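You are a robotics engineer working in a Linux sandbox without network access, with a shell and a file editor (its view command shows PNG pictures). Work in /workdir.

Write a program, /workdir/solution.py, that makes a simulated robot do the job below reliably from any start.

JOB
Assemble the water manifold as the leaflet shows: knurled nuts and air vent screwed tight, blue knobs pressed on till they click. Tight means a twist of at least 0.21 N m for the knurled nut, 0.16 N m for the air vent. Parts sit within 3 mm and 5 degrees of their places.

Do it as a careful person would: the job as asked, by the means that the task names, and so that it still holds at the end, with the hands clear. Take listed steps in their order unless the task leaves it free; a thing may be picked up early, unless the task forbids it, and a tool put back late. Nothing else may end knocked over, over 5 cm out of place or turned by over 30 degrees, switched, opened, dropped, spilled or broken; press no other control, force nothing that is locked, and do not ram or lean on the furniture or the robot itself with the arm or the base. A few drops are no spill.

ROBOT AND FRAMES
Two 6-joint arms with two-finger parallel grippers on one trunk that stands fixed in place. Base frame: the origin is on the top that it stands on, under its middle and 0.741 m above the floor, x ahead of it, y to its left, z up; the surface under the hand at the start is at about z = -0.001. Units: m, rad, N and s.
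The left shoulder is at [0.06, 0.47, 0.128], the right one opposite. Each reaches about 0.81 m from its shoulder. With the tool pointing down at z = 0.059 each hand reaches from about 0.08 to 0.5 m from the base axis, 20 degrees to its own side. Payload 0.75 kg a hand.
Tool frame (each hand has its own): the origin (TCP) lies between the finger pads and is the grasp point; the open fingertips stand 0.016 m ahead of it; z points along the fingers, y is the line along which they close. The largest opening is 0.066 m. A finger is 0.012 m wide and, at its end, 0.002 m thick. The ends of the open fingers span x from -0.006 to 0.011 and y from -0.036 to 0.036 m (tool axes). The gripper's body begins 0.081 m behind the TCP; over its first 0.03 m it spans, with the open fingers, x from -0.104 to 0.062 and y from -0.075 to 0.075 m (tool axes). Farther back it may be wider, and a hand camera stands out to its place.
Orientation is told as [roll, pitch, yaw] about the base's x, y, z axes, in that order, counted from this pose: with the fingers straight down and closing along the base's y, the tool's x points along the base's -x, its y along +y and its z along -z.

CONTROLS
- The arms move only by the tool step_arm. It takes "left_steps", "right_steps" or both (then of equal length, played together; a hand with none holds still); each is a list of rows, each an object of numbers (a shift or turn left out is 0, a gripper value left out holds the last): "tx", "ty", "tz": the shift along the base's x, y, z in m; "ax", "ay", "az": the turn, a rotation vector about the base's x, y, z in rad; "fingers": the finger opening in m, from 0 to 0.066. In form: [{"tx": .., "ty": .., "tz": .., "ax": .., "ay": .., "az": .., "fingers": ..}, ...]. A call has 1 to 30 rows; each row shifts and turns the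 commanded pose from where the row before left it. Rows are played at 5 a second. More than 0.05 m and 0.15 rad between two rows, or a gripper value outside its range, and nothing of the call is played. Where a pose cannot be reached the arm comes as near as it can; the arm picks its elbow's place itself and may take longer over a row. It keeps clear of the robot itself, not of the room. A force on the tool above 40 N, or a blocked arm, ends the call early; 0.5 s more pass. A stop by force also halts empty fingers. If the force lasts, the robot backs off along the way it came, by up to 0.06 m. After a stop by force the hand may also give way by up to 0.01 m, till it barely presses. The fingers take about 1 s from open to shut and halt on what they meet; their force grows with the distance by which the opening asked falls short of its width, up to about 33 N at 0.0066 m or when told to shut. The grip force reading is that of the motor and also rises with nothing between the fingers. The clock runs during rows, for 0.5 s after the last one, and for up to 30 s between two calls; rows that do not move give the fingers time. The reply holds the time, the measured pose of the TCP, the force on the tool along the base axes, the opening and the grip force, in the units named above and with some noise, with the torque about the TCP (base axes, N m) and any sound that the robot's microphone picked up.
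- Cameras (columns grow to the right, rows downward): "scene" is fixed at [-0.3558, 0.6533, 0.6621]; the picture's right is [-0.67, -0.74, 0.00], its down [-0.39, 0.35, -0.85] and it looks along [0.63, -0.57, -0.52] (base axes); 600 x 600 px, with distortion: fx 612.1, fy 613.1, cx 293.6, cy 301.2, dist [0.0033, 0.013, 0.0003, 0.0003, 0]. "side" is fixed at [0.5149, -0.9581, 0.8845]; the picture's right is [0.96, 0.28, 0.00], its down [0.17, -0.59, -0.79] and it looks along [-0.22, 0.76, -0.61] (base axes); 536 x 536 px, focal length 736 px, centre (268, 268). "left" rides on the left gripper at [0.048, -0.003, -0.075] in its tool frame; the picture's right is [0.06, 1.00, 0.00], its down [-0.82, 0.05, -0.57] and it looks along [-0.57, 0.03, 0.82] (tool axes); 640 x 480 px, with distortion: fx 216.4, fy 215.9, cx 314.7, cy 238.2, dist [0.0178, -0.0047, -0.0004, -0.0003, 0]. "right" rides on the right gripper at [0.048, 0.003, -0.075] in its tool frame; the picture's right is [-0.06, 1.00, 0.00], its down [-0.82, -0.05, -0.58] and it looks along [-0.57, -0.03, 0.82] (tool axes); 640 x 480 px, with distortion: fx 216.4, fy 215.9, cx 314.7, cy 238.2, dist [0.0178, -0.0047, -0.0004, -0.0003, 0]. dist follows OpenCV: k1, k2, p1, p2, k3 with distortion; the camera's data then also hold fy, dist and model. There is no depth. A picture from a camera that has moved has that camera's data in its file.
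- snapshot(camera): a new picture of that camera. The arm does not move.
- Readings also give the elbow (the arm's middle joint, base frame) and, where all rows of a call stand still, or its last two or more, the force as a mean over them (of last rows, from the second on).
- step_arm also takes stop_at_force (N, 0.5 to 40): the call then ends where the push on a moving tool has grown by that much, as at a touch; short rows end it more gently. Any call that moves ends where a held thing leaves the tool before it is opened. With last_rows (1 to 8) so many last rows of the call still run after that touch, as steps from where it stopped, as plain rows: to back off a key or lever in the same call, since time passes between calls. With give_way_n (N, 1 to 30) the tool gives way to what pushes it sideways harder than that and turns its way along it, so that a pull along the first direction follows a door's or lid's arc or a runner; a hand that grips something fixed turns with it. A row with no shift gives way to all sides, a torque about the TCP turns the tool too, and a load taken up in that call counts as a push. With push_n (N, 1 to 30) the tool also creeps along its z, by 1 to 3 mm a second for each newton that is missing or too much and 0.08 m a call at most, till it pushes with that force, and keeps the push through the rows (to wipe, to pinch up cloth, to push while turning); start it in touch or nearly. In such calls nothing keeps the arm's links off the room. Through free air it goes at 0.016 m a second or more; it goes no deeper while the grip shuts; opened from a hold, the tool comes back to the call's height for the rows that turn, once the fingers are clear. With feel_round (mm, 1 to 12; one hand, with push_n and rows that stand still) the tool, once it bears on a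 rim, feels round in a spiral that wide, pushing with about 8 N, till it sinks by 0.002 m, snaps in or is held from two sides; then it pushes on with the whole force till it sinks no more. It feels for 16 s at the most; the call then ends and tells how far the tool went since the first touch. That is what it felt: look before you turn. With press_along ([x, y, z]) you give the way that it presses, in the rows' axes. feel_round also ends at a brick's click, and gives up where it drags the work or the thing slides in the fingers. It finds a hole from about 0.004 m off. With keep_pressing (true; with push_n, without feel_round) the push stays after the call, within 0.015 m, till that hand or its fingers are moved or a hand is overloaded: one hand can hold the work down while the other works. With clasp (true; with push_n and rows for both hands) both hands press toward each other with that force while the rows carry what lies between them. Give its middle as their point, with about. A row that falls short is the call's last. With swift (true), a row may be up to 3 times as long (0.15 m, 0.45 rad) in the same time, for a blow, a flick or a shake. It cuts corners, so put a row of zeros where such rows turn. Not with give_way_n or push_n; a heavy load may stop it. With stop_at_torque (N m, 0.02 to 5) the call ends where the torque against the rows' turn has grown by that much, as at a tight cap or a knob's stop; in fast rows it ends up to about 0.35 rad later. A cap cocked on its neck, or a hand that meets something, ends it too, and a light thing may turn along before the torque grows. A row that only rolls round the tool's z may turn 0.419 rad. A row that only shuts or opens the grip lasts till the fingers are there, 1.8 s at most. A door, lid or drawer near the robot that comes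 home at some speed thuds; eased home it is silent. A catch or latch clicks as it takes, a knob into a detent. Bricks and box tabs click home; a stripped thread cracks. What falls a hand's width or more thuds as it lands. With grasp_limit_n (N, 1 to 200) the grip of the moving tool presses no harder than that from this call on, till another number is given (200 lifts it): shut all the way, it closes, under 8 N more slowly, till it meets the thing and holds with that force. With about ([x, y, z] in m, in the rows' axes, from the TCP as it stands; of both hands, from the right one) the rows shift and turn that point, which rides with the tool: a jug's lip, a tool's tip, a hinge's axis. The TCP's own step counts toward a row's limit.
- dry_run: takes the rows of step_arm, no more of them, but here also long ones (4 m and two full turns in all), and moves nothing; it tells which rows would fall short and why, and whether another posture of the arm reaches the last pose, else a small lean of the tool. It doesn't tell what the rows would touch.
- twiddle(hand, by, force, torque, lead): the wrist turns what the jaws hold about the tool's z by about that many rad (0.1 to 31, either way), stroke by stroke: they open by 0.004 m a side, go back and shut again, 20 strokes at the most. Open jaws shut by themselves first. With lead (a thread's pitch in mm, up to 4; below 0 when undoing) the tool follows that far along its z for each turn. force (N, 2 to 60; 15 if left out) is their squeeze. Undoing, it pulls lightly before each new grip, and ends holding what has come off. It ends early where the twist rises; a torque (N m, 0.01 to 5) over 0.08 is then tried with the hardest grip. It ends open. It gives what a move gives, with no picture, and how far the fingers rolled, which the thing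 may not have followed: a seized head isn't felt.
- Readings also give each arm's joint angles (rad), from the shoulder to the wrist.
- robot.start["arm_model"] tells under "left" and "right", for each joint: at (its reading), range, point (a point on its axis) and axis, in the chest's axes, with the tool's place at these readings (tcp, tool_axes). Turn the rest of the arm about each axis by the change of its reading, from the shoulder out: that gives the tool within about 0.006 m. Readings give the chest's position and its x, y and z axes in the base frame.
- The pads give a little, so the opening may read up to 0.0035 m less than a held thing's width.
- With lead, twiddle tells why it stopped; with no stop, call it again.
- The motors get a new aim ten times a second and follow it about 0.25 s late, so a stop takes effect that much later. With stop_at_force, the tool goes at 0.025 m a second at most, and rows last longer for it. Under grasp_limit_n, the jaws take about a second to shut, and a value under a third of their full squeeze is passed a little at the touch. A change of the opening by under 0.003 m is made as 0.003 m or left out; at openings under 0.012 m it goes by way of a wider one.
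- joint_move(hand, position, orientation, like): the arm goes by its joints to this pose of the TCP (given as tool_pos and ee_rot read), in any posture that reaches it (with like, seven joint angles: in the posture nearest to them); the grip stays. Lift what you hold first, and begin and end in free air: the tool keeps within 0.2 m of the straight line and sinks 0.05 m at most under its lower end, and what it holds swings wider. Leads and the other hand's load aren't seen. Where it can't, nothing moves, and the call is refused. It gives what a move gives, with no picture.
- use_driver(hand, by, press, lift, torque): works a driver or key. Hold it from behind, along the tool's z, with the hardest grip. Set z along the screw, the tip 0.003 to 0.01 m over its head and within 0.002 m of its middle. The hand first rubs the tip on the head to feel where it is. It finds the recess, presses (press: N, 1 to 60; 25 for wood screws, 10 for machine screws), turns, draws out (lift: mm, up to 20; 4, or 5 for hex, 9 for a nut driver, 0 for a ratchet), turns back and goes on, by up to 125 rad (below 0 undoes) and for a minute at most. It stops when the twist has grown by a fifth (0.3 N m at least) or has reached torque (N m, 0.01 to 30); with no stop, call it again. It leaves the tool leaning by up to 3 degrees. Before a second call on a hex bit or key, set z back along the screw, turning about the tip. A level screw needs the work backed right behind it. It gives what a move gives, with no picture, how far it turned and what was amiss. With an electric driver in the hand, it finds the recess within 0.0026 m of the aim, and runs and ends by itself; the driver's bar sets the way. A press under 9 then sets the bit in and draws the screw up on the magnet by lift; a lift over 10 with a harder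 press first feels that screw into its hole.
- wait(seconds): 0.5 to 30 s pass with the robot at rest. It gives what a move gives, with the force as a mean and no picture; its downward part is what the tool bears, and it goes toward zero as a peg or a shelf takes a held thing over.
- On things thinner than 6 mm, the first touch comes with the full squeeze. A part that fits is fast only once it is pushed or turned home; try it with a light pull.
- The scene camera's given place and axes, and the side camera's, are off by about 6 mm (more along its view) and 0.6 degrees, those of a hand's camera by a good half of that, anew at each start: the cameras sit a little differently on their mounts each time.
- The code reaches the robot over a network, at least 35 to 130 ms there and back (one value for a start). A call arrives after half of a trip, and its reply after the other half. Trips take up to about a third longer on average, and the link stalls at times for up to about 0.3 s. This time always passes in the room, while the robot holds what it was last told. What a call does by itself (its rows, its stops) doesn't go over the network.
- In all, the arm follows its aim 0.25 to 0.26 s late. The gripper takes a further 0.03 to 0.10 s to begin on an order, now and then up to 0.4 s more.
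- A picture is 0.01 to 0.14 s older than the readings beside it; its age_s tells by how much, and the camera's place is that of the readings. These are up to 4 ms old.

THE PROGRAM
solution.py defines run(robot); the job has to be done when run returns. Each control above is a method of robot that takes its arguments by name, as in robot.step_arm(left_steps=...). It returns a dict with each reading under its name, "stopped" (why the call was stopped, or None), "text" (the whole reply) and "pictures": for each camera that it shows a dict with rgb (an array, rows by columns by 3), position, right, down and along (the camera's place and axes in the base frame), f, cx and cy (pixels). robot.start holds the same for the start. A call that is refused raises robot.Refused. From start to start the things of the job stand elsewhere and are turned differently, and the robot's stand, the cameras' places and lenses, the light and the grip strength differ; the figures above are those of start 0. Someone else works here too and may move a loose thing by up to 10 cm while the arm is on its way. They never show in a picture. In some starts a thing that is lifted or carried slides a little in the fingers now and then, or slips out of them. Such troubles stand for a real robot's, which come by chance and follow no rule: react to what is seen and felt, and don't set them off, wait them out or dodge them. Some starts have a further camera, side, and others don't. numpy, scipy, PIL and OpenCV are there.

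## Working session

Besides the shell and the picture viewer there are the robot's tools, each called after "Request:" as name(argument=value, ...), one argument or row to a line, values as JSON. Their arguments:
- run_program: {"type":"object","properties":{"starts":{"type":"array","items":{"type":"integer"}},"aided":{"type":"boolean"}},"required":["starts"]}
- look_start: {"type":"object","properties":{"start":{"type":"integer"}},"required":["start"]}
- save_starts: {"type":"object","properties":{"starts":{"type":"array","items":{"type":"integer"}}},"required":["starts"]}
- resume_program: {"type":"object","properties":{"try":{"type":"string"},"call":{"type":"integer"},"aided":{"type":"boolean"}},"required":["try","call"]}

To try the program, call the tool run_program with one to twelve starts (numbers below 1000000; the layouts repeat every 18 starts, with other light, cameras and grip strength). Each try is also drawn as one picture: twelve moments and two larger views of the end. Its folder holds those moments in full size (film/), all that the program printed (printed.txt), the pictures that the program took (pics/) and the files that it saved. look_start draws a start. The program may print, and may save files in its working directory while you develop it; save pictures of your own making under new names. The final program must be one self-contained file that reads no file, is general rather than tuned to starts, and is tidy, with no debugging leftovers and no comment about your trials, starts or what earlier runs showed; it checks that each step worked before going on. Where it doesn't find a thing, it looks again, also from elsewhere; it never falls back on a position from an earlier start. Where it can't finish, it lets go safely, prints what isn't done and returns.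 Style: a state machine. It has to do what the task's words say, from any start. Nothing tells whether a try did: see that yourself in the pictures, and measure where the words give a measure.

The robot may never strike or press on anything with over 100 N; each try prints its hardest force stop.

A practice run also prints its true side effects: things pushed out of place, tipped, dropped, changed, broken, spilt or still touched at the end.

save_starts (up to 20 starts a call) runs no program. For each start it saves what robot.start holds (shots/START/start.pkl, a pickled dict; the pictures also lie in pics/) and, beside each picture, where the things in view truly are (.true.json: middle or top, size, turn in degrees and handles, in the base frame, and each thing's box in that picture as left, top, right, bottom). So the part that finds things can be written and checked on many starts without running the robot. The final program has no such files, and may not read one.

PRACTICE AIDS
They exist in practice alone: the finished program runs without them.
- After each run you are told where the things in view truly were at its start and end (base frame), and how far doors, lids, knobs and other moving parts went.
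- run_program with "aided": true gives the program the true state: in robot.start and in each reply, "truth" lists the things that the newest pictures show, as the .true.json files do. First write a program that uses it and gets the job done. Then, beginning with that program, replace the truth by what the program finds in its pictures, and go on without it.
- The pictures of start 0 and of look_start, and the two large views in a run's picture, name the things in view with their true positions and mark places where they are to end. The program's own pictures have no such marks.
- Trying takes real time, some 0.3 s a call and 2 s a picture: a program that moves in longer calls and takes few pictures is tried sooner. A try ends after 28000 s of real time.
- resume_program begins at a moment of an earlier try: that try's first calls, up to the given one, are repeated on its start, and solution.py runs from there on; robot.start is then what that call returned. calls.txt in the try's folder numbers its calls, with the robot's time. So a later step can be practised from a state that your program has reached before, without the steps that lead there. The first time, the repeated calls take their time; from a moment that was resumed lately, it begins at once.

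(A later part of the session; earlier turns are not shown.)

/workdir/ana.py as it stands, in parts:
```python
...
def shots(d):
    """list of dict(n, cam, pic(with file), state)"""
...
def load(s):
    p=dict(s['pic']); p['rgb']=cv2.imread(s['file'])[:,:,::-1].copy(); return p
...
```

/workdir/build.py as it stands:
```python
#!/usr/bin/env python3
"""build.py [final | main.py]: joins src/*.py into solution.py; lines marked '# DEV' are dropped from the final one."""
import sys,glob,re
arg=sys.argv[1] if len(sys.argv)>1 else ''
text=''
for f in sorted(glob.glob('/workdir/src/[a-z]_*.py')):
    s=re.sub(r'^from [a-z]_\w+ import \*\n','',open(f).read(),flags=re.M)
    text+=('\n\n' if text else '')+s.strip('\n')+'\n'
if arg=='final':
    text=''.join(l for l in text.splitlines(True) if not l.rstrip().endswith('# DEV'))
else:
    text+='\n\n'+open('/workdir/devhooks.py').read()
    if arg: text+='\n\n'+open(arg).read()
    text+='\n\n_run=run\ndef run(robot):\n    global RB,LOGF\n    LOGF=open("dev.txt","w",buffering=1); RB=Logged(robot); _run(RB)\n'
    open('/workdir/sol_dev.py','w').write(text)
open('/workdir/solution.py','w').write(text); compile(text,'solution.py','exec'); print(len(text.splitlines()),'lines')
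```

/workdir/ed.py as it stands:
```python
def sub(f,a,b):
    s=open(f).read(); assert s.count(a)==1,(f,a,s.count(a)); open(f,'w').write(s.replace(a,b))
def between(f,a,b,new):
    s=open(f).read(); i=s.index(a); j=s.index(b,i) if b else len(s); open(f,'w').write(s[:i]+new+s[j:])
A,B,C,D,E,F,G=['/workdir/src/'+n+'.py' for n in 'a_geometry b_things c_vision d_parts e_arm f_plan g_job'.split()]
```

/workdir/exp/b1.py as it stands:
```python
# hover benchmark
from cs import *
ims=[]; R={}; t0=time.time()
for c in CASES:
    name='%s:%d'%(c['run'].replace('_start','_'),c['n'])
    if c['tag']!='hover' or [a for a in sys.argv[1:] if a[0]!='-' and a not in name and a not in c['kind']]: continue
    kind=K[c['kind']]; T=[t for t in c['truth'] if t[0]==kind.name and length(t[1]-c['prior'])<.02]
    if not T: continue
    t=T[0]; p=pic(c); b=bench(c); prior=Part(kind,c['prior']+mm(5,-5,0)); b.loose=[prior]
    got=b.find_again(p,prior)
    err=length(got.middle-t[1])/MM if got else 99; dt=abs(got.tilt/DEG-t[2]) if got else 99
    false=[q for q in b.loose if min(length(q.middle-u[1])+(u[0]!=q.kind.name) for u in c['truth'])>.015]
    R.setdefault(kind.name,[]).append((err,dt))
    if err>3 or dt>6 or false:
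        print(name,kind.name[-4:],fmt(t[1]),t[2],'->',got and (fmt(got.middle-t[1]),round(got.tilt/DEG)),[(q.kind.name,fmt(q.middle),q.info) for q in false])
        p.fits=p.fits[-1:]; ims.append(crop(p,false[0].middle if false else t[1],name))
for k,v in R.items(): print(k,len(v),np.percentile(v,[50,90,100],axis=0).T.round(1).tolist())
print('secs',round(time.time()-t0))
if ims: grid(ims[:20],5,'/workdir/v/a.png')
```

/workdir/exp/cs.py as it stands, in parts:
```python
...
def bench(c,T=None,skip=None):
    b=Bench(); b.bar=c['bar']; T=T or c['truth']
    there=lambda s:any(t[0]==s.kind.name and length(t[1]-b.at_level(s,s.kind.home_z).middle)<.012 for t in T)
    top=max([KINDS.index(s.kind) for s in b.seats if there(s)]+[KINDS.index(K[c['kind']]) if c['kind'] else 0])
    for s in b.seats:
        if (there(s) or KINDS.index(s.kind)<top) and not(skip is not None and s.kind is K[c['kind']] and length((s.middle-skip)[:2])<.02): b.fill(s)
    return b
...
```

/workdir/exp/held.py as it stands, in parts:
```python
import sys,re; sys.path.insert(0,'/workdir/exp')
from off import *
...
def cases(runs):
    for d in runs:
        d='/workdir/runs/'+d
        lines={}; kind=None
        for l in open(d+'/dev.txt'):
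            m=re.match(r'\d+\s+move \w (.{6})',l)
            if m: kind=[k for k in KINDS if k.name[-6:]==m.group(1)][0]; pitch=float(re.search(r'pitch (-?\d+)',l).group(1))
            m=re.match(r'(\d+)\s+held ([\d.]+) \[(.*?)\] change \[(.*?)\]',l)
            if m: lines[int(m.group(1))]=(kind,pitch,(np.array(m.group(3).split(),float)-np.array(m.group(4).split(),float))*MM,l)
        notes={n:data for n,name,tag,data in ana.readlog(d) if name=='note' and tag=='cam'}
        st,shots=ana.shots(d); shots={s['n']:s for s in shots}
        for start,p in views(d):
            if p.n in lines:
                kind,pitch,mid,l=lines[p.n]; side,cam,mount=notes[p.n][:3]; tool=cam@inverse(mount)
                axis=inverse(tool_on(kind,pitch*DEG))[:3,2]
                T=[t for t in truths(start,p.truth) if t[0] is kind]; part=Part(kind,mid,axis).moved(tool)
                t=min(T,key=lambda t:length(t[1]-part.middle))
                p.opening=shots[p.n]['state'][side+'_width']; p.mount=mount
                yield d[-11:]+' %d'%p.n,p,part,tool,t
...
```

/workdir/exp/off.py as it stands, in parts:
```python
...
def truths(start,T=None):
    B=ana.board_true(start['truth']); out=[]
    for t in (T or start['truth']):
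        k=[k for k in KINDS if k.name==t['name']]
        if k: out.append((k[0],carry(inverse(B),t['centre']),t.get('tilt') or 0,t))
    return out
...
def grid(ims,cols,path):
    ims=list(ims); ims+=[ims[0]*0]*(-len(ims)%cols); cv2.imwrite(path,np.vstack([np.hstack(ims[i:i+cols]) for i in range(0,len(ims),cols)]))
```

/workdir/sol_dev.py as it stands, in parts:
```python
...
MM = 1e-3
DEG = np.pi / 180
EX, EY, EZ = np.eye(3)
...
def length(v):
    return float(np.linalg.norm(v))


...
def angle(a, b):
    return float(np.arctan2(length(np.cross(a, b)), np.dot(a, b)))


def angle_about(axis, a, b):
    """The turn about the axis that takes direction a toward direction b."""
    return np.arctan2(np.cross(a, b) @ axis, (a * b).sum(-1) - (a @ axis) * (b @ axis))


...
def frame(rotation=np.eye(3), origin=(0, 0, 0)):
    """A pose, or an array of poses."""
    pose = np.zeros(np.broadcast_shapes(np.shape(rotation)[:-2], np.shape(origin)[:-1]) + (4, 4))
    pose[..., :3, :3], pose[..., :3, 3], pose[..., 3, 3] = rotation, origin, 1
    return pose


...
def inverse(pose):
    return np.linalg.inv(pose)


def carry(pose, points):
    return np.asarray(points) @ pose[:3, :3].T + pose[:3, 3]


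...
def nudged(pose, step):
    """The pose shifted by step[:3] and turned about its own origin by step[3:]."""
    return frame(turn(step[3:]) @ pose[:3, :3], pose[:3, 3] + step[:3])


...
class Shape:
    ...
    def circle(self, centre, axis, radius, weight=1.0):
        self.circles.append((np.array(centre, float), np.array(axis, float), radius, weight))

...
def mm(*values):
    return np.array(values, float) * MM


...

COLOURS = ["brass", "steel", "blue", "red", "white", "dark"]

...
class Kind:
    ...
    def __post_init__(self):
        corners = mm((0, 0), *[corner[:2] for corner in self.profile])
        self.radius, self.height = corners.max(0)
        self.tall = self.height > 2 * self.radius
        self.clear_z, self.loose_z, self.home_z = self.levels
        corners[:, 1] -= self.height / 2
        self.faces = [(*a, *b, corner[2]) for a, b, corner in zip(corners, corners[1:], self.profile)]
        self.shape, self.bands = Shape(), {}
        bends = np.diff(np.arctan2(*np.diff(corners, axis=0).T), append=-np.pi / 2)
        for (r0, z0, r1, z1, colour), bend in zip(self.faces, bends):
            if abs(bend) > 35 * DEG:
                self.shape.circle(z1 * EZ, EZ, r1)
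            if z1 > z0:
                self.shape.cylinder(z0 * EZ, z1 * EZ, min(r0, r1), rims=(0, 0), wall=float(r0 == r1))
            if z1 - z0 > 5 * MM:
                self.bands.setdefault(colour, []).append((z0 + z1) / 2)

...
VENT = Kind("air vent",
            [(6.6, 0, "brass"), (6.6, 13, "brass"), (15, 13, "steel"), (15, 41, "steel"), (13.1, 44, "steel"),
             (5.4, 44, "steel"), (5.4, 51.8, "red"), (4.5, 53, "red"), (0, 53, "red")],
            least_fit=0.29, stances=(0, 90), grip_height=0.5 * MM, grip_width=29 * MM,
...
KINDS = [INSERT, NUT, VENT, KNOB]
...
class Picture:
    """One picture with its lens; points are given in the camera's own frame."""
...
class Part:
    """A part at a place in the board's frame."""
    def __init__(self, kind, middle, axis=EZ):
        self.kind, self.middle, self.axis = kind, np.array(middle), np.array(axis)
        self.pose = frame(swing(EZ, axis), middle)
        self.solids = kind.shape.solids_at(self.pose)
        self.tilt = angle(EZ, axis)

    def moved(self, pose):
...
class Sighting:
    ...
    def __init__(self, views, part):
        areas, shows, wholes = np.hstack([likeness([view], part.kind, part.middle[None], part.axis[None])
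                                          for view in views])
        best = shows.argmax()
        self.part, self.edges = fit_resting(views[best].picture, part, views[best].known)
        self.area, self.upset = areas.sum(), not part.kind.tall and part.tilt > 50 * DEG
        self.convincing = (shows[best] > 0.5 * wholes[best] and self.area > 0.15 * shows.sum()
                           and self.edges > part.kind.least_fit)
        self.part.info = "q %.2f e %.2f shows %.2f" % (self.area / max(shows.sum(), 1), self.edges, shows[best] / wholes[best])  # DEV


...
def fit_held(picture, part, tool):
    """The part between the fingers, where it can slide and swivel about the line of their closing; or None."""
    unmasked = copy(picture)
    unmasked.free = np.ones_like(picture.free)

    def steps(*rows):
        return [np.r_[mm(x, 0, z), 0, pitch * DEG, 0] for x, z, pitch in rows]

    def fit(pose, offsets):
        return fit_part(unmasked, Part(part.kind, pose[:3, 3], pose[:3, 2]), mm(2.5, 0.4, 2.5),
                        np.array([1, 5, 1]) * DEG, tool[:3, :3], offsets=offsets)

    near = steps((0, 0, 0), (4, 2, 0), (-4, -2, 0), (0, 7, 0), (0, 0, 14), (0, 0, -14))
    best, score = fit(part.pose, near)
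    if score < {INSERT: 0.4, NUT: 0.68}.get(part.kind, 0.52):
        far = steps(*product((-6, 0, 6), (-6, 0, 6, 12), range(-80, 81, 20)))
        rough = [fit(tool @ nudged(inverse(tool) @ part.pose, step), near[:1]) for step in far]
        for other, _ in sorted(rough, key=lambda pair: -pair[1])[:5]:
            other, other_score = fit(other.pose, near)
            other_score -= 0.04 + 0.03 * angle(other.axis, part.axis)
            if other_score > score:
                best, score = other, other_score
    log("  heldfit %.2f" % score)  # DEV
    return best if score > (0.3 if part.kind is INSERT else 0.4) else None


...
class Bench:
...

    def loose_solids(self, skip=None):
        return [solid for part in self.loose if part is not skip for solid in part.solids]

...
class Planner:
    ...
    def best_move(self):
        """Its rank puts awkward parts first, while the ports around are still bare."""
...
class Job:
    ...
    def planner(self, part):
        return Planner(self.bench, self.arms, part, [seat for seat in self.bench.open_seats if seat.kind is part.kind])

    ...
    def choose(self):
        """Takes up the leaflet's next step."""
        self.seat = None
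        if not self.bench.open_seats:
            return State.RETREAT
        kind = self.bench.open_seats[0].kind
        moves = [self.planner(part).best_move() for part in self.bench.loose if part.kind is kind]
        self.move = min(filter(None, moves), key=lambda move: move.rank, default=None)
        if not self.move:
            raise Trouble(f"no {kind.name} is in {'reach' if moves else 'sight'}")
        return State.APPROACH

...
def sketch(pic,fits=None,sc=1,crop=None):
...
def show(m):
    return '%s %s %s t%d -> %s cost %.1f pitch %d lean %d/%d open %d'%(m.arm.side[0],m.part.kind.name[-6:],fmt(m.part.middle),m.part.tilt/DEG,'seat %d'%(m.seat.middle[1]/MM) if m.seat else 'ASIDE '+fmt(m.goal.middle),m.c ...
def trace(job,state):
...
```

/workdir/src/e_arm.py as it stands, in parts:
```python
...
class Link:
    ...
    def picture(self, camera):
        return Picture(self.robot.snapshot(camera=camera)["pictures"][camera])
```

```bash
cd /workdir && python3 - <<'E'
from ed import *
sub('exp/held.py',"T=[t for t in truths(start,p.truth) if t[0] is kind];","T=[t for t in truths(BS,p.truth) if t[0] is kind];")
sub('exp/held.py',"st,shots=ana.shots(d); shots","st,shots=ana.shots(d); BS=[s for s in [st]+shots if any(t['name']=='water manifold board' for t in s['truth'])][0]; shots")
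sub('exp/held.py',"                t=min(T,","                if not T: continue\n                t=min(T,")
sub('exp/held.py',"            if m: lines[int(m.group(1))]=(kind,","            if m and kind: lines[int(m.group(1))]=(kind,")
sub('exp/held.py',"float))*MM,l)\n","float))*MM,l); kind=None\n")
E
cat > exp/h5.py <<'E'
import sys,glob,time,pickle,os; sys.path.insert(0,'/workdir/exp')
from held import *
C='exp/held.pkl'
if not os.path.exists(C):
    L=[]
    for name,p,part,tool,t in cases([d[5:] for d in sorted(glob.glob('runs/02[1236]_*')) if 'start39' not in d]):
        if length(t[1]-part.middle)>.015: continue
        L.append((name,dict(rgb=np.uint8(p.rgb[60:330,170:470]*255+.5),f=p.focal[0],fy=p.focal[1],cx=p.centre[0]+.4-170,cy=p.centre[1]+.4-60,dist=p.dist,right=EX,down=EY,along=EZ,position=EZ),p.camera,KINDS.index(part.kind),part.middle,part.axis,tool,p.opening,t[1],t[2]))
    pickle.dump(L,open(C,'wb'))
L=pickle.load(open(C,'rb')); rng=np.random.default_rng(0); R={}; LAST=[]; ims=[]
sol_dev.log=lambda *a:LAST.append(a[0])
for name,data,cam,k,mid,axis,tool,opening,tm,tt in L:
    kind=KINDS[k]
    if len(sys.argv)>1 and sys.argv[1] not in kind.name: continue
    p=Picture(data); p.camera=cam; part=Part(kind,mid,axis)
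    if abs(part.tilt/DEG-tt)>6: continue
    pitch=angle_about(tool[:3,1],axis,-tool[:3,2])/DEG
    for rep in range(3):
        st=(rep>0)*np.r_[mm(rng.normal(0,1.5),0,rng.normal(0,2)),0,rng.normal(0,3)*DEG,0]
        P=tool@nudged(inverse(tool)@part.pose,st); p.fits=[]
        got=fit_held(p,Part(kind,P[:3,3],P[:3,2]),tool); s=float(LAST[-1].split()[-1])
        e=(length(got.middle-tm)/MM,abs(got.tilt/DEG-tt)) if got else (20,20)
        R.setdefault((kind.name,int(np.sign(pitch)*(abs(pitch)>40))),[]).append((s,*e))
        if e[0]>4.5 or e[1]>5:
            print(name,kind.name,'pitch %d'%pitch,rep,s,np.round(e,1)); ims.append(sketch(p,[max(p.fits,key=lambda f:f.score)],3,(95,70,195,190)))
for k,v in sorted(R.items()): print(k,len(v),np.percentile(v,[0,5,50,95,100],axis=0).T.round(2).tolist())
if ims: grid(ims[:12],4,'v/a.png')
E
OMP_NUM_THREADS=1 timeout 570 python3 exp/h5.py | tail -40
```

```text
021_start43 121 valve insert pitch 0 1 0.44 [5.4 2.9]
022_start10 553 valve knob pitch 0 0 0.39 [20 20]
022_start10 553 valve knob pitch 0 1 0.39 [20 20]
022_start10 553 valve knob pitch 0 2 0.39 [20 20]
022_start13 38 valve insert pitch 67 2 0.49 [4.6 0.3]
/022_start8 38 valve insert pitch 0 1 0.46 [7.3 2.5]
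/022_start9 135 valve insert pitch 0 0 0.38 [21.5 76.5]
/022_start9 135 valve insert pitch 0 1 0.38 [21.7 76.6]
023_start47 492 air vent pitch -89 0 0.46 [1.4 7.1]
023_start47 492 air vent pitch -89 1 0.47 [1.3 6.6]
023_start47 492 air vent pitch -89 2 0.47 [1.3 5.8]
023_start59 109 valve insert pitch 0 2 0.42 [ 2.7 10.2]
026_start51 82 valve insert pitch 67 0 0.42 [ 5.9 12. ]
026_start51 82 valve insert pitch 67 1 0.45 [ 5.7 11.5]
026_start51 82 valve insert pitch 67 2 0.42 [ 5.9 11.9]
('air vent', -1) 3 [[0.46, 0.46, 0.47, 0.47, 0.47], [1.3, 1.3, 1.31, 1.36, 1.36], [5.82, 5.89, 6.56, 7.06, 7.12]]
('air vent', 0) 21 [[0.7, 0.7, 0.74, 0.84, 0.84], [0.76, 0.77, 1.4, 1.57, 1.58], [0.14, 0.15, 0.45, 0.94, 1.0]]
('air vent', 1) 24 [[0.78, 0.78, 0.81, 0.85, 0.85], [0.59, 0.59, 1.01, 1.6, 1.6], [0.11, 0.13, 0.69, 1.33, 1.37]]
('knurled nut', -1) 3 [[0.82, 0.82, 0.82, 0.82, 0.82], [0.62, 0.63, 0.65, 0.68, 0.68], [0.39, 0.39, 0.43, 0.44, 0.45]]
('knurled nut', 0) 303 [[0.61, 0.67, 0.81, 0.96, 0.98], [0.45, 0.57, 1.1, 1.82, 2.34], [0.01, 0.07, 0.48, 2.09, 3.3]]
('knurled nut', 1) 3 [[0.94, 0.94, 0.94, 0.94, 0.94], [0.74, 0.74, 0.74, 0.75, 0.75], [0.06, 0.06, 0.06, 0.08, 0.08]]
('valve insert', -1) 9 [[0.57, 0.57, 0.59, 0.61, 0.61], [1.41, 1.66, 2.35, 2.78, 2.96], [0.2, 0.25, 0.37, 2.75, 2.93]]
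('valve insert', 0) 264 [[0.32, 0.37, 0.48, 0.56, 0.58], [0.39, 0.51, 1.3, 2.95, 21.74], [0.0, 0.04, 0.47, 1.53, 76.59]]
('valve insert', 1) 36 [[0.37, 0.38, 0.44, 0.5, 0.51], [0.81, 0.87, 1.5, 5.73, 5.91], [0.1, 0.14, 0.71, 11.62, 11.95]]
('valve knob', 0) 273 [[0.39, 0.48, 0.59, 0.7, 0.96], [0.23, 0.57, 1.5, 2.54, 20.0], [0.0, 0.04, 0.61, 1.97, 20.0]]
```

View /workdir/v/a.png

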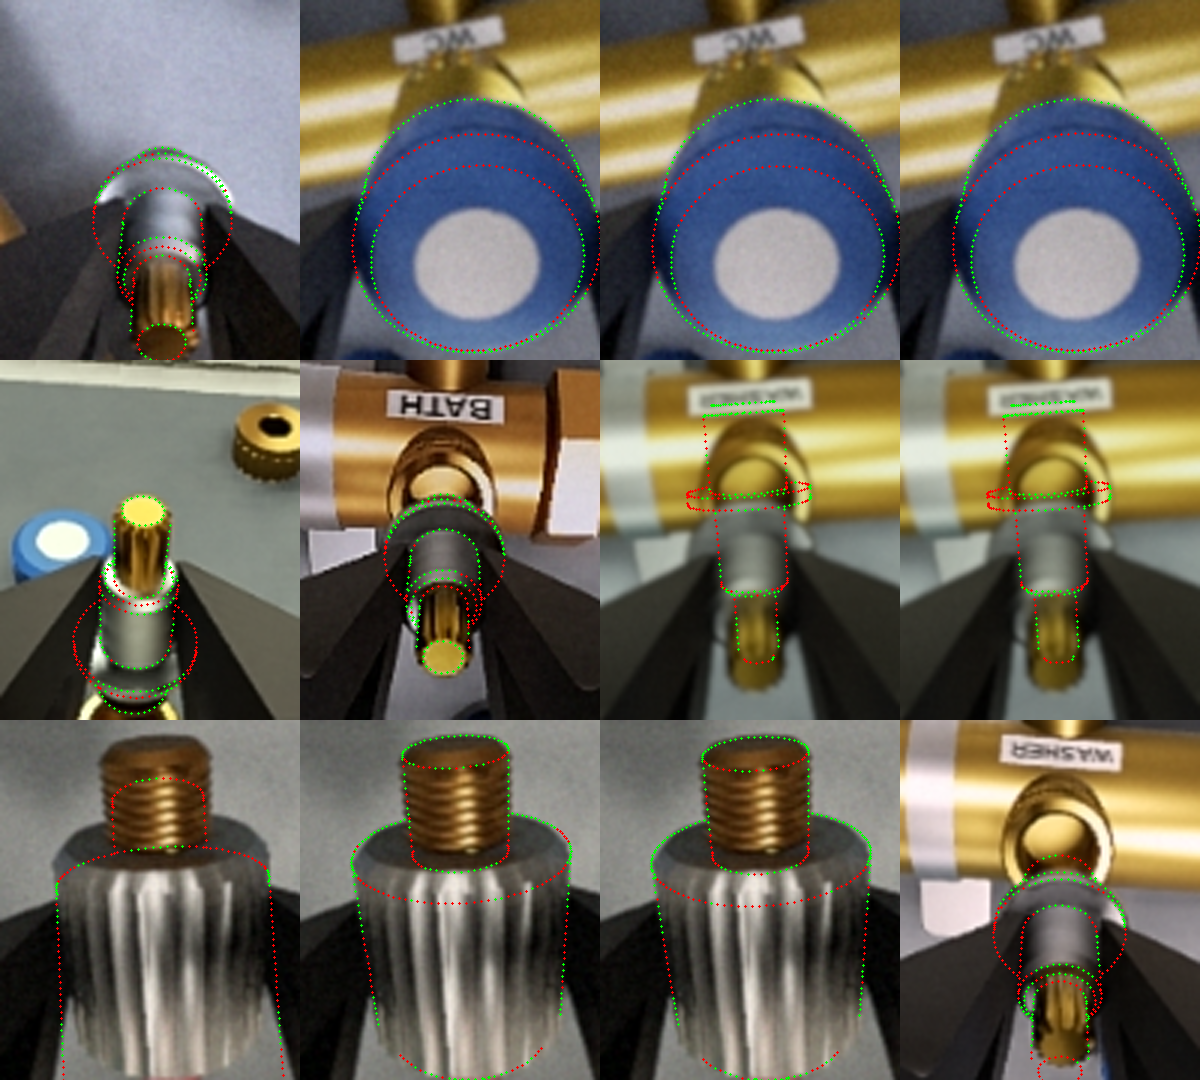

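```bash
cd /workdir && python3 - <<'E'
from ed import *
sub(B,"""COLOURS = [""","""def finger_solids(opening):
    \"\"\"Crosswise rods that fill the fingers' ends, in the tool's frame.\"\"\"
    rods = [(-1 - 0.37 * back, 8 + 0.17 * back, 2 + 0.29 * back, 16 - back, 0.2 + 0.19 * back)
            for back in (2, 4.5, 8, 12, 17, 23, 30)]
    return [(*((mm(x, y, z) + EY * opening / 2) * [1, side, 1] for x in (start + 1.5, end - 1.5)), radius * MM)
            for start, end, y, z, radius in rods for side in (-1, 1)]


COLOURS = [""")
sub(B,"""        for (r0, z0, r1, z1, colour), bend in zip(self.faces, bends):
            if abs(bend) > 35 * DEG:
""","""        for (r0, z0, r1, z1, colour), bend in zip(self.faces, bends):
            if colour == "white":
                self.shape.circle(z0 * EZ, EZ, r0)
            if abs(bend) > 35 * DEG:
""")
sub(B,"""(6.6, 13, "brass"), (15, 13, "steel"), (15, 41, "steel"), (13.1, 44, "steel"),
             (5.4, 44""","""(6.6, 13, "brass"), (13.1, 13, "steel"), (15, 16, "steel"), (15, 41, "steel"),
             (13.1, 44, "steel"), (5.4, 44""")
sub(D,"""    unmasked.free = np.ones_like(picture.free)
""","""    unmasked.free = np.ones_like(picture.free)
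    fingers = [(carry(tool, a), carry(tool, b), r) for a, b, r in finger_solids(part.kind.grip_width)]
""")
sub(D,"tool[:3, :3], offsets=offsets)","tool[:3, :3], fingers, offsets)")
sub('exp/h5.py',"sketch(p,[max(p.fits,key=lambda f:f.score)]","sketch(p,[min(p.fits,key=lambda f:length((cam@f.pose)[:3,3]-got.middle) if got else -f.score)]")
E
python3 build.py; (OMP_NUM_THREADS=1 timeout 570 python3 exp/h5.py knob > /tmp/k.txt;  OMP_NUM_THREADS=1 timeout 570 python3 exp/h5.py vent >> /tmp/k.txt) & cd /workdir; sleep 1; OMP_NUM_THREADS=1 timeout 570 python3 exp/h5.py insert | tail -40; wait; cat /tmp/k.txt
```

```text
1956 lines
021_start38 136 valve insert pitch 0 2 0.42 [4.6 4.3]
023_start47 41 valve insert pitch 21 0 0.46 [2.3 5.9]
('valve insert', -1) 9 [[0.58, 0.58, 0.59, 0.61, 0.61], [1.4, 1.4, 2.07, 3.1, 3.19], [0.28, 0.3, 0.37, 2.3, 2.93]]
('valve insert', 0) 264 [[0.34, 0.41, 0.53, 0.62, 0.64], [0.36, 0.55, 1.41, 3.16, 4.65], [0.0, 0.04, 0.47, 1.28, 5.88]]
('valve insert', 1) 36 [[0.46, 0.47, 0.54, 0.62, 0.62], [0.54, 0.71, 1.32, 3.65, 4.14], [0.03, 0.1, 0.63, 1.94, 2.71]]
('valve knob', 0) 273 [[0.49, 0.57, 0.65, 0.72, 0.96], [0.19, 0.54, 1.42, 2.44, 2.91], [0.0, 0.08, 0.7, 1.74, 1.99]]
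('air vent', -1) 3 [[0.46, 0.46, 0.47, 0.47, 0.47], [2.29, 2.29, 2.32, 2.34, 2.34], [1.46, 1.46, 1.47, 1.48, 1.48]]
('air vent', 0) 21 [[0.71, 0.71, 0.77, 0.86, 0.86], [0.97, 0.98, 1.45, 1.94, 1.95], [0.12, 0.14, 0.37, 0.51, 0.52]]
('air vent', 1) 24 [[0.81, 0.81, 0.84, 0.87, 0.87], [0.68, 0.68, 0.98, 1.79, 1.8], [0.02, 0.05, 0.25, 0.75, 0.75]]
```

```bash
cd /workdir && python3 - <<'E'
from ed import *
sub(D,"""        self.tilt = angle(EZ, axis)
""","""        self.tilt, self.certainty = angle(EZ, axis), 1.0
""")
sub(D,"""        self.part.info =""","""        self.part.certainty = (self.edges + self.area / max(shows.sum(), 1)) / 2
        self.part.info =""")
sub(G,"""        moves = [self.planner(part).best_move() for part in self.bench.loose if part.kind is kind]
""","""        parts = sorted((part for part in self.bench.loose if part.kind is kind), key=lambda part: -part.certainty)
        moves = [self.planner(part).best_move() for part in parts[:len(self.bench.seats_for(kind))]]
""")
sub(G,"part, [seat for seat in self.bench.open_seats if seat.kind is part.kind])","part, self.bench.seats_for(part.kind))")
sub(D,"""    def loose_solids(""","""    def seats_for(self, kind):
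        return [seat for seat in self.open_seats if seat.kind is kind]

    def loose_solids(""")
E
python3 build.py; (OMP_NUM_THREADS=1 timeout 1500 python3 exp/b1.py > /tmp/b1.txt;  OMP_NUM_THREADS=1 timeout 570 python3 exp/b5.py > /tmp/b5.txt) > /dev/null 2>&1 & cd /workdir; OMP_NUM_THREADS=1 python3 exp/y1.py 023 | tail -45 | cut -c1-150;  OMP_NUM_THREADS=1 python3 exp/p1.py 023 | tail -40 | cut -c1-120
```

```text
1961 lines
023_39 
023_42 n 4>6 (38 40) n 4>6 (41 42) n 2>5 (40 39) n 6>7 (41 42) e -18>-1 (33 35)
023_47 n -6>4 (40 39) n 4>6 (43 47) n 5>5 (38 39) n 7>7 (47 51) e -17>-1 (33 33)
023_50 n 11>16 (38 40) n 18>21 (40 44) n 2>5 (38 39) n 2>4 (40 44) e -6>-1 (34 33)
023_51 
023_52 n 2>4 (39 42) n -5>5 (38 41) n 18>20 (40 40) n 4>5 (39 42) e -8>-5 (35 33)
023_53 n 4>6 (40 44) n 4>5 (48 42) n 6>7 (41 41) n 2>5 (38 43) e -15>-5 (34 35)
023_56 n 2>4 (40 40) n 3>5 (38 43) n 5>6 (42 43) n 0>5 (38 43) e -8>-4 (33 34)
023_59 n 3>5 (38 43) n 2>6 (43 42) n 0>5 (38 41) n 3>5 (45 48) e -15>-9 (36 36)
023_66 n 6>6 (39 45) n 4>6 (38 46) n -1>4 (43 41) n 2>4 (39 41) e -7>-6 (33 36)
nut -5:0.12(1) -4:0.14(1) -3:0.18(1) -2:0.18(2) -1:0.24(2) 0:0.26(2) 1:0.28(3) 2:0.27(5) 3:0.34(12) 4:0.37(15) 5:0.38(17) 6:0.42(7) 7:0.38(2) 12:0.24(
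ent -16:0.18(2) -15:0.16(2) -14:0.22(3) -13:0.26(3) -12:0.27(4) -11:0.26(4) -10:0.27(4) -9:0.31(4) -8:0.28(3) -7:0.30(5) -6:0.29(6) -5:0.32(6) -4:0.30
023_39 
023_42 seeup true5/4 | P[0 -3.9]F23 seeup true0/0 | P[1 -3.3]F20 seeup true1/3 | P[1 -3.4]F22 seeup true0/1 | P[2 -3.8]F
023_47 seeup true10/1 | P[2 -3.8]F17 seeup true1/0 | P[1 -3.5]F23 seeup true1/0 | P[1 -3.6]F22 seeup true1/1 | P[1 -2.2]
023_50 seeup true9/2 | P[0 -3.7]F23 seeup true0/0 | P[1 -3.2]F23 seeup true0/1 | P[0 -2.2]F23 P[1 -2.0]F24 P[0 -2.4]F25 Traceback (most recent call last):
  File "/workdir/exp/p1.py", line 4, in <module>
    L={n:r for n,name,kw,r in ana.readlog(d) if name!='note'}; B=ana.board_true(L[0]['truth']); out=[]; kind=''
                                                                 ~~~~~~~~~~~~~~^^^^^^^^^^^^^^^
  File "/workdir/ana.py", line 28, in board_true
    b=[t for t in truth if t['name']=='water manifold board'][0]
      ~~~~~~~~~~~~~~~~~~~~~~~~~~~~~~~~~~~~~~~~~~~~~~~~~~~~~~~^^^
IndexError: list index out of range
```

```bash
cd /workdir; tail -n 25 /tmp/b1.txt | cut -c1-200; echo ------; tail -n 25 /tmp/b5.txt | cut -c1-200; ps aux | grep python | head; wc -l src/*.py; cat exp/m8.py
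```

```text
------
agent     8427  0.0  0.0   7696  3248 ?        S    14:37   0:00 timeout 1500 python3 exp/b1.py
agent     8453  0.0  0.0   4320  2632 ?        S    14:37   0:00 grep python
  181 src/a_geometry.py
  178 src/b_things.py
  195 src/c_vision.py
  291 src/d_parts.py
  361 src/e_arm.py
  246 src/f_plan.py
  449 src/g_job.py
 1901 total
class Job2(Job):
    def survey(self):
        if not self.bench.fitted:
            for s in self.bench.seats[:2]: self.bench.fill(s)
            Job.survey(self)
            self.use(self.arms[1]); self.seat=self.bench.seats[2]; self.fastened=True
            return State.CHECK
        return Job.survey(self)
    def choose(self):
        if len(self.bench.fitted)>=4: return State.RETREAT
        return Job.choose(self)
def run(robot):
    robot.start['pictures']={c:robot.snapshot(camera=c)['pictures'][c] for c in ('left','right')}
    Job2(robot).run()tail: cannot open '/tmp/b5.txt' for reading: No such file or directory
```

```bash
cd /workdir; cat src/g_job.py | head -420
```

```text
from f_plan import *


# ---------------------------------------------------------------- the job

class State(Enum):
    ORIENT = auto()
    SURVEY = auto()
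    CHOOSE = auto()
    APPROACH = auto()
    PICK = auto()
    SET_ASIDE = auto()
    PUT_ON = auto()
    PRESS_HOME = auto()
    SCREW = auto()
    TIGHTEN = auto()
    CHECK = auto()
    TAKE_OFF = auto()
    RECOVER = auto()
    RETREAT = auto()
    END = auto()


def hand_pose(x, y, z, yaw=0, lean=0):
    """The tool at a place, turned to the left and leaning its fingers forward by so many degrees."""
    return shifted(spin(EZ, yaw * DEG) @ spin(EY, -lean * DEG) @ frame(TOOL_DOWN), [x, y, z])


class Job:
    """The state machine: each state is a method that does its step, checks it and names the next state."""

    MOST_STEPS, MOST_SETBACKS = 400, 8

    def __init__(self, robot):
        self.link, self.bench = Link(robot), Bench()
        self.arms = [Arm(self.link, side) for side in ("left", "right")]
        self.move = self.held = self.seat = self.level = None
        self.setbacks, self.fastened = 0, False

    def run(self):
        state = State.ORIENT
        for step in range(self.MOST_STEPS + 1):
            if step == self.MOST_STEPS or self.setbacks > self.MOST_SETBACKS:
                state = State.RETREAT
            trace(self, state)  # DEV
            try:
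                state = getattr(self, state.name.lower())()
            except Trouble as trouble:
                print(f"{state.name.lower()}: {trouble}")
                log("TROUBLE", trouble)  # DEV
                self.setbacks += 1
                state = {State.ORIENT: State.ORIENT, State.RETREAT: State.END}.get(state, State.RECOVER)
            if state is State.END:
                break
        for seat in self.bench.open_seats:
            print(f"Not done: the {seat.kind.name} at {seat.middle[1] / MM:+.0f} mm along the bar.")
        if not self.bench.open_seats:
            print("The manifold is assembled.")

    # ---- helpers

    def relief(self):
        return Relief(self.bench, self.arms)

    @staticmethod
    def parking_pose(arm):
        return inverse(arm.board) @ hand_pose(0.25, 0.42 * arm.sign, 0.25, -30 * arm.sign)

    @staticmethod
    def lookouts(arm):
        """Poses from which the hand's camera takes in the whole bar."""
        places = (0.2, 0.07, 0), (0.19, 0.06, -16), (0.26, 0.05, 0), (0.17, 0.14, -10), (0.24, 0.16, 10)
        return [inverse(arm.board) @ hand_pose(x, y * arm.sign, 0.24, 0, lean) for x, y, lean in places]

    def use(self, arm):
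        """Parks the arm at work, unless it is this one."""
        if self.arm is not arm:
            self.travel(self.parking_pose(self.arm))
            arm.expect_bar(self.arm.bar)
        self.arm = arm

    def travel(self, goal):
        load = [hull_of(solid)[::2] for solid in self.held.solids] if self.held else []
        self.arm.follow(route(self.arm, self.relief(), goal, load))

    def rise(self, by):
        self.arm.glide(shifted(self.arm.pose, by * EZ), 15 * MM)

    def lower_to(self, goal, side=0.8 * MM):
        """Comes down on the goal from straight above."""
        above = self.arm.pose[2, 3] - goal[2, 3]
        for height in mm(45, 22, 6):
            if above > height + 3 * MM:
                self.arm.glide(shifted(goal, height * EZ), 12 * MM)
        if above > 3 * MM:
            self.arm.glide(goal)
        self.arm.settle(goal, side)

    def carried(self):
        return self.held.moved(self.arm.pose)

    def look(self):
        load = self.carried().solids if self.held else []
        picture = self.arm.look(self.bench.shape, self.bench.loose_solids() + load)
        if picture.bar is not None:
            self.bench.bar = picture.bar
        note("cam", (self.arm.side, picture.camera, self.arm.mount, self.bench.bar, len(self.bench.fitted)))  # DEV
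        return picture

    def look_at_bar(self):
        """A picture that shows the bar; if it has left its place, seeks it from above before it complains."""
        arm = self.arm
        for _ in range(2):
            picture = self.look()
            if picture.bar is not None:
                return picture
            keep(picture, "nobar", None, 1)  # DEV
            arm.doubt_bar(4 * MM)
        for lookout in self.lookouts(arm):
            self.travel(lookout)
            if arm.find_bar(self.bench.shape):
                self.bench.bar = arm.bar
                break
        raise Trouble("the bar is not where it was")

    def check_hold(self, picture):
        """Sees how the held part sits between the fingers now; whether that is about as planned."""
        part = fit_held(picture, self.carried(), self.arm.pose)
        keep(picture, "held")  # DEV
        if not part:
            return False
        before = self.held  # DEV
        self.held = part.moved(inverse(self.arm.pose))
        log("  held %.2f" % picture.fits[-1].score, fmt(self.held.middle), "change", fmt(self.held.middle - before.middle), "%.1f" % (angle_about(EY, before.axis, self.held.axis) / DEG), versus(part))  # DEV
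        return angle(self.held.moved(self.move.release).axis, self.move.goal.axis) < 20 * DEG

    def give_up_hold(self):
        """Changes the move so that the held part is put down again."""
        aside = self.planner(self.move.part).aside(self.move.holds_with(self.held))
        if aside:
            self.move = aside
        else:
            self.move.turn_back()
        log("  instead", show(self.move))  # DEV

    def tool_for(self, goal):
        """The tool's pose, near the planned one, that has the held part at the goal."""
        tool = self.move.release
        axis = self.held.moved(tool).axis
        if angle(axis, goal.axis) > 3 * DEG:
            tool = frame(swing(axis, goal.axis)) @ tool
        return shifted(tool, goal.middle - self.held.moved(tool).middle)

    def holds(self, kind):
        return abs(self.arm.opening - kind.grip_width) < 3 * MM

    def let_go(self, opening):
        self.held = None
        self.arm.grip(opening)

    def upright_hold(self, level, pinch=PINCH, turned=0.0):
        """The pose in which the hand, headed as it is or turned on, takes the part on the seat from straight above."""
        part = self.bench.at_level(self.seat, level)
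        headed = frame(frames_along(EZ, -self.arm.pose[:3, 0]), part.middle) @ spin(EZ, -turned)
        return headed @ tool_on(part.kind, 0, pinch)

    def look_at_seat(self):
        """The part as it sits on the seat, or None; then that viewpoint is shunned."""
        bench, kind = self.bench, self.seat.kind
        bench.loose.append(bench.at_level(self.seat, kind.loose_z))
        try:
            lookout = Holds(self.arm, self.relief(), bench, bench.at_level(self.seat, 0.121), 25 * MM, True).poses[0]
            self.travel(lookout)
            picture = self.look_at_bar()
        finally:
            bench.loose.pop()
        part = fit_seated(picture, bench.at_level(self.seat, kind.home_z), bench.fixed_solids)
        keep(picture, "check")  # DEV
        if not part:
            bench.shunned.append(lookout)
        return part

    def planner(self, part):
        return Planner(self.bench, self.arms, part, self.bench.seats_for(part.kind))

    # ---- states

    def orient(self):
        """Each arm finds its fingers and the board in its camera's pictures."""
        boards = []
        for arm, other in (self.arms[::-1], self.arms):
            other.swing_to(self.parking_pose(other))
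            self.arm = arm
            arm.grip(WIDE_OPEN)
            for lookout in self.lookouts(arm):
                arm.swing_to(lookout)
                if arm.find_board(self.bench.shape, boards):
                    boards.append(arm.board)
                    break
            else:
                raise Trouble(f"the {arm.side} hand does not see the manifold")
        return State.SURVEY

    def survey(self):
        """Both hands look over their halves of the bench; after a setback, from other places."""
        pictures, turned = [], (0, -25, 25)[self.setbacks % 3]
        for arm in sorted(self.arms, key=lambda arm: arm is not self.arm):
            self.use(arm)
            arm.grip(WIDE_OPEN)
            arm.doubt_bar(2 * MM)
            nearest, y = max(-0.12, 0.19 - arm.board[0, 3]), (0.13, 0.2)[self.setbacks % 2] * arm.sign
            for x, lean in ((max(nearest, -0.06), 0), (nearest, -22), (0.02, 22)):
                pose = hand_pose(x, y, 0.2, turned, lean)
                if strain(arm, pose[None]) + self.relief().crowding(pose[None], HAND_BODY) < 100:
                    self.travel(pose)
                    pictures.append(self.look() if pictures else self.look_at_bar())
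        self.bench.take_stock(pictures)
        for part in self.bench.loose: log("  found", part.kind.name, fmt(part.middle), round(part.tilt / DEG), versus(part), part.info)  # DEV
        return State.CHOOSE

    def choose(self):
        """Takes up the leaflet's next step."""
        self.seat = None
        if not self.bench.open_seats:
            return State.RETREAT
        kind = self.bench.open_seats[0].kind
        parts = sorted((part for part in self.bench.loose if part.kind is kind), key=lambda part: -part.certainty)
        moves = [self.planner(part).best_move() for part in parts[:len(self.bench.seats_for(kind))]]
        self.move = min(filter(None, moves), key=lambda move: move.rank, default=None)
        if not self.move:
            raise Trouble(f"no {kind.name} is in {'reach' if moves else 'sight'}")
        return State.APPROACH

    def approach(self):
        """Looks at the part from just above the grasp, since it may have been moved."""
        for _ in range(4):
            move = self.move
            log("  move", show(move))  # DEV
            self.use(move.arm)
            self.arm.grip(WIDE_OPEN)
            self.travel(shifted(move.grasp, HOVER * EZ))
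            picture = self.look()
            part = self.bench.find_again(picture, move.part)
            keep(picture, "hover", None, 1)  # DEV
            self.move = part and self.planner(part).best_move()
            if not self.move:
                raise Trouble(f"the {move.part.kind.name} is not where it was")
            step = gap(move.grasp, self.move.grasp)
            if self.move.arm is move.arm and length(step[:3]) < 10 * MM and length(step[3:]) < 18 * DEG:
                return State.PICK
        raise Trouble(f"the {part.kind.name} is not seen clearly")

    def pick(self):
        arm, move, kind = self.arm, self.move, self.move.part.kind
        arm.grip(move.opening)
        self.lower_to(move.grasp)
        part = move.part.moved(inverse(arm.pose))
        arm.grip(0)
        log("  width %.1f" % (arm.opening / MM), arm.reading("gripper_force"), fmt(part.middle))  # DEV
        if not self.holds(kind):
            self.bench.shunned.append(move.grasp)
            arm.grip(move.opening)
            raise Trouble(f"the fingers missed the {kind.name}")
        self.bench.loose.remove(move.part)
        self.held = Part(kind, part.middle * [1, 0, 1], unit(part.axis * [1, 0, 1]))
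        self.rise(HOVER - 5 * MM)
        return State.PUT_ON if move.seat else State.SET_ASIDE

    def set_aside(self):
        """Puts the part down on a spot that is seen to be free."""
        for _ in range(3):
            move = self.move
            self.travel(shifted(self.tool_for(move.goal), HOVER * EZ))
            picture = self.look()
            as_planned = self.check_hold(picture)
            self.bench.review(picture, move.goal.middle, load=self.carried().solids)
            if as_planned and all(length(part.middle - move.goal.middle) > 40 * MM for part in self.bench.loose):
                break
            self.give_up_hold()
        self.lower_to(shifted(self.tool_for(move.goal), 4 * MM * EZ), 2 * MM)
        self.arm.glide(shifted(self.tool_for(move.goal), -0.5 * MM * EZ), 4 * MM, in_free_air=False)
        self.let_go(move.release_opening)
        self.bench.loose.append(move.goal)
        self.rise(HOVER - 5 * MM)
        return State.CHOOSE

    def put_on(self):
        """Lines the part up over its port by sight and lowers it; where it stands on a rim, feels it in."""
        arm, kind = self.arm, self.held.kind
        self.seat, self.level, self.fastened, self.link.heard = self.move.seat, kind.loose_z, False, ""

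        def tool_at(level):
            return self.tool_for(self.bench.at_level(self.seat, level))

        self.travel(tool_at(kind.clear_z + 16 * MM))
        for _ in range(3):
            if not self.check_hold(self.look_at_bar()):
                self.give_up_hold()
                raise Trouble(f"the {kind.name} sits badly in the fingers")
            goal = tool_at(kind.clear_z + 6 * MM)
            step = gap(arm.pose, goal)
            arm.glide(goal, 8 * MM)
            if length(step[:2]) < 4 * MM and length(step[3:]) < 4 * DEG:
                break
        if kind is NUT and arm.settle(goal, 1.5 * MM, 4 * MM) < 2.5 * MM:
            goal = tool_at(kind.loose_z + 15 * MM)
            arm.glide(goal, 6 * MM)
        if arm.settle(goal, height=3.5 * MM) > 2 * MM:
            raise Trouble(f"the {kind.name} does not line up")
        arm.glide(tool_at(kind.loose_z - 1.5 * MM), 5 * MM, in_free_air=False)
        for attempt in range(2):
            proud = self.carried().middle - self.bench.at_level(self.seat, kind.loose_z).middle
            log("  proud", fmt(proud), arm.reading("contact_force"))  # DEV
            if attempt or proud[2] < 2.2 * MM or length(proud[:2]) > 4 * MM:
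                break
            arm.press(4, 6, feel_round=3)
        if proud[2] > 5 * MM:
            raise Trouble(f"the {kind.name} does not go on")
        straight = angle(arm.pose[:3, 2], -EZ) < 6 * DEG
        if straight and not kind.torque:
            return State.PRESS_HOME
        self.let_go(kind.grip_width + 12 * MM)
        return State.SCREW if straight else State.CHECK

    def press_home(self):
        """Presses a knob by its sides; an insert is held lightly, so that the fingertips bear on its flange."""
        arm, kind = self.arm, self.seat.kind
        if not self.held or (kind is INSERT and abs(self.held.middle[0] - PINCH[0]) > 2 * MM):
            self.let_go(kind.grip_width + 16 * MM)
            self.lower_to(self.upright_hold(self.level))
        arm.grip(0, 6 if kind is INSERT else 200)
        flange_home = self.upright_hold(kind.home_z - 3 * MM)[2, 3]
        for force in (25, 30, 30) if kind is INSERT else (22, 27, 30):
            arm.press(force)
            log("  press", force, fmt(arm.pose[:3, 3] - self.upright_hold(kind.home_z)[:3, 3]), self.link.heard)  # DEV
            if arm.pose[2, 3] < flange_home if kind is INSERT else "snap" in self.link.heard:
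                break
        self.fastened = kind is INSERT or "snap" in self.link.heard or self.level < kind.home_z + MM
        self.let_go(max(arm.opening, kind.grip_width) + 12 * MM)
        return State.CHECK

    def screw(self):
        """Runs the part down stroke by stroke till it binds; one that bound too high is first backed off."""
        arm, kind = self.arm, self.seat.kind
        opening = kind.grip_width + 12 * MM
        arm.grip(opening)
        self.lower_to(self.upright_hold(self.level, ROLLING_PINCH), 1.2 * MM)
        first, last = rolling_range(arm, self.relief())
        strokes = [(first, last, kind.home_z, 18, 0.1)] * int(36 / max(last - first, 1) + 1)
        if self.fastened:
            strokes.insert(0, (last, first, kind.loose_z, 200, 0.4))
        self.fastened = False
        for start, end, level, force, torque in strokes:
            arm.roll(start - arm.rolled)
            arm.grip(0, force)
            if not self.holds(kind):
                break
            hold = self.upright_hold(level, ROLLING_PINCH)
            arm.rest_at(hold)
            stopped = arm.roll(end - arm.rolled, 0.25, stop_at_torque=torque)
            log("  stroke %.2f" % (arm.rolled - start), stopped[-70:-45], "w %.1f" % (arm.opening / MM), fmt(arm.pose[:3, 3] - hold[:3, 3]), arm.reading("contact_force"), arm.reading("wrist_torque")[2])  # DEV
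            bound = "torque" in stopped and end > start
            if not self.holds(kind) or length(gap(arm.pose, hold)[:2]) > (6 if bound else 4) * MM:
                break
            arm.grip(opening)
            if bound:
                return State.TIGHTEN
        arm.grip(opening)
        return State.CHECK

    def tighten(self):
        """Takes the part hard in the middle of the pads and turns on in small steps, watching the wrist's twist."""
        arm, kind = self.arm, self.seat.kind
        left_to_turn, twists = 0.45, [0]
        lacking = max(arm.rolled + left_to_turn - rolling_range(arm, self.relief())[1], 0)
        self.lower_to(self.upright_hold(kind.home_z, turned=-lacking), 1.2 * MM)
        arm.grip(0)
        while self.holds(kind) and left_to_turn > 0 and min(twists[-2:]) < kind.torque + 0.06:
            step = 0.025 if twists[-1] < kind.torque - 0.03 else 0.013
            if arm.roll(step):
                break
            left_to_turn -= step
            twists.append(arm.reading("wrist_torque")[2])
            self.fastened |= min(twists[-2:]) >= kind.torque
        log("  tighten", *twists[1:], "w %.1f" % (arm.opening / MM))  # DEV
        arm.grip(kind.grip_width + 12 * MM)
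        return State.CHECK

    def check(self):
        """Draws back and sees how the part sits on its port; if it is not seen, looks from another side too."""
        arm, bench, seat, kind = self.arm, self.bench, self.seat, self.seat.kind
        for each in self.arms:
            each.doubt_bar(0.5 * MM)
        self.rise(max(0.118 - carry(arm.pose, TIP * EZ)[2], 5 * MM))
        arm.grip(WIDE_OPEN)
        part = self.look_at_seat() or self.look_at_seat()
        if not part:
            self.seat = None
            raise Trouble(f"the {kind.name} is not on its port")
        self.level = carry(inverse(bench.bar), part.middle)[2]
        if self.fastened and self.level < (kind.home_z + kind.loose_z) / 2 and part.tilt < 5 * DEG:
            bench.fill(seat)
            self.setbacks = 0
            return State.CHOOSE
        self.setbacks += 1
        if kind.torque:
            return State.SCREW
        if part.tilt < 7 * DEG or (kind is INSERT and not self.fastened):
            return State.PRESS_HOME
        bench.loose.append(part)
        return State.TAKE_OFF

    def take_off(self):
        """Goes for a part that has jammed at a slant, to lift it off and put it on anew."""
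        self.move = self.planner(self.bench.loose[-1]).best_move()
        if not self.move:
            raise Trouble(f"the jammed {self.bench.loose.pop().kind.name} is out of reach")
        self.use(self.move.arm)
        self.travel(shifted(self.move.grasp, 40 * MM * EZ))
```

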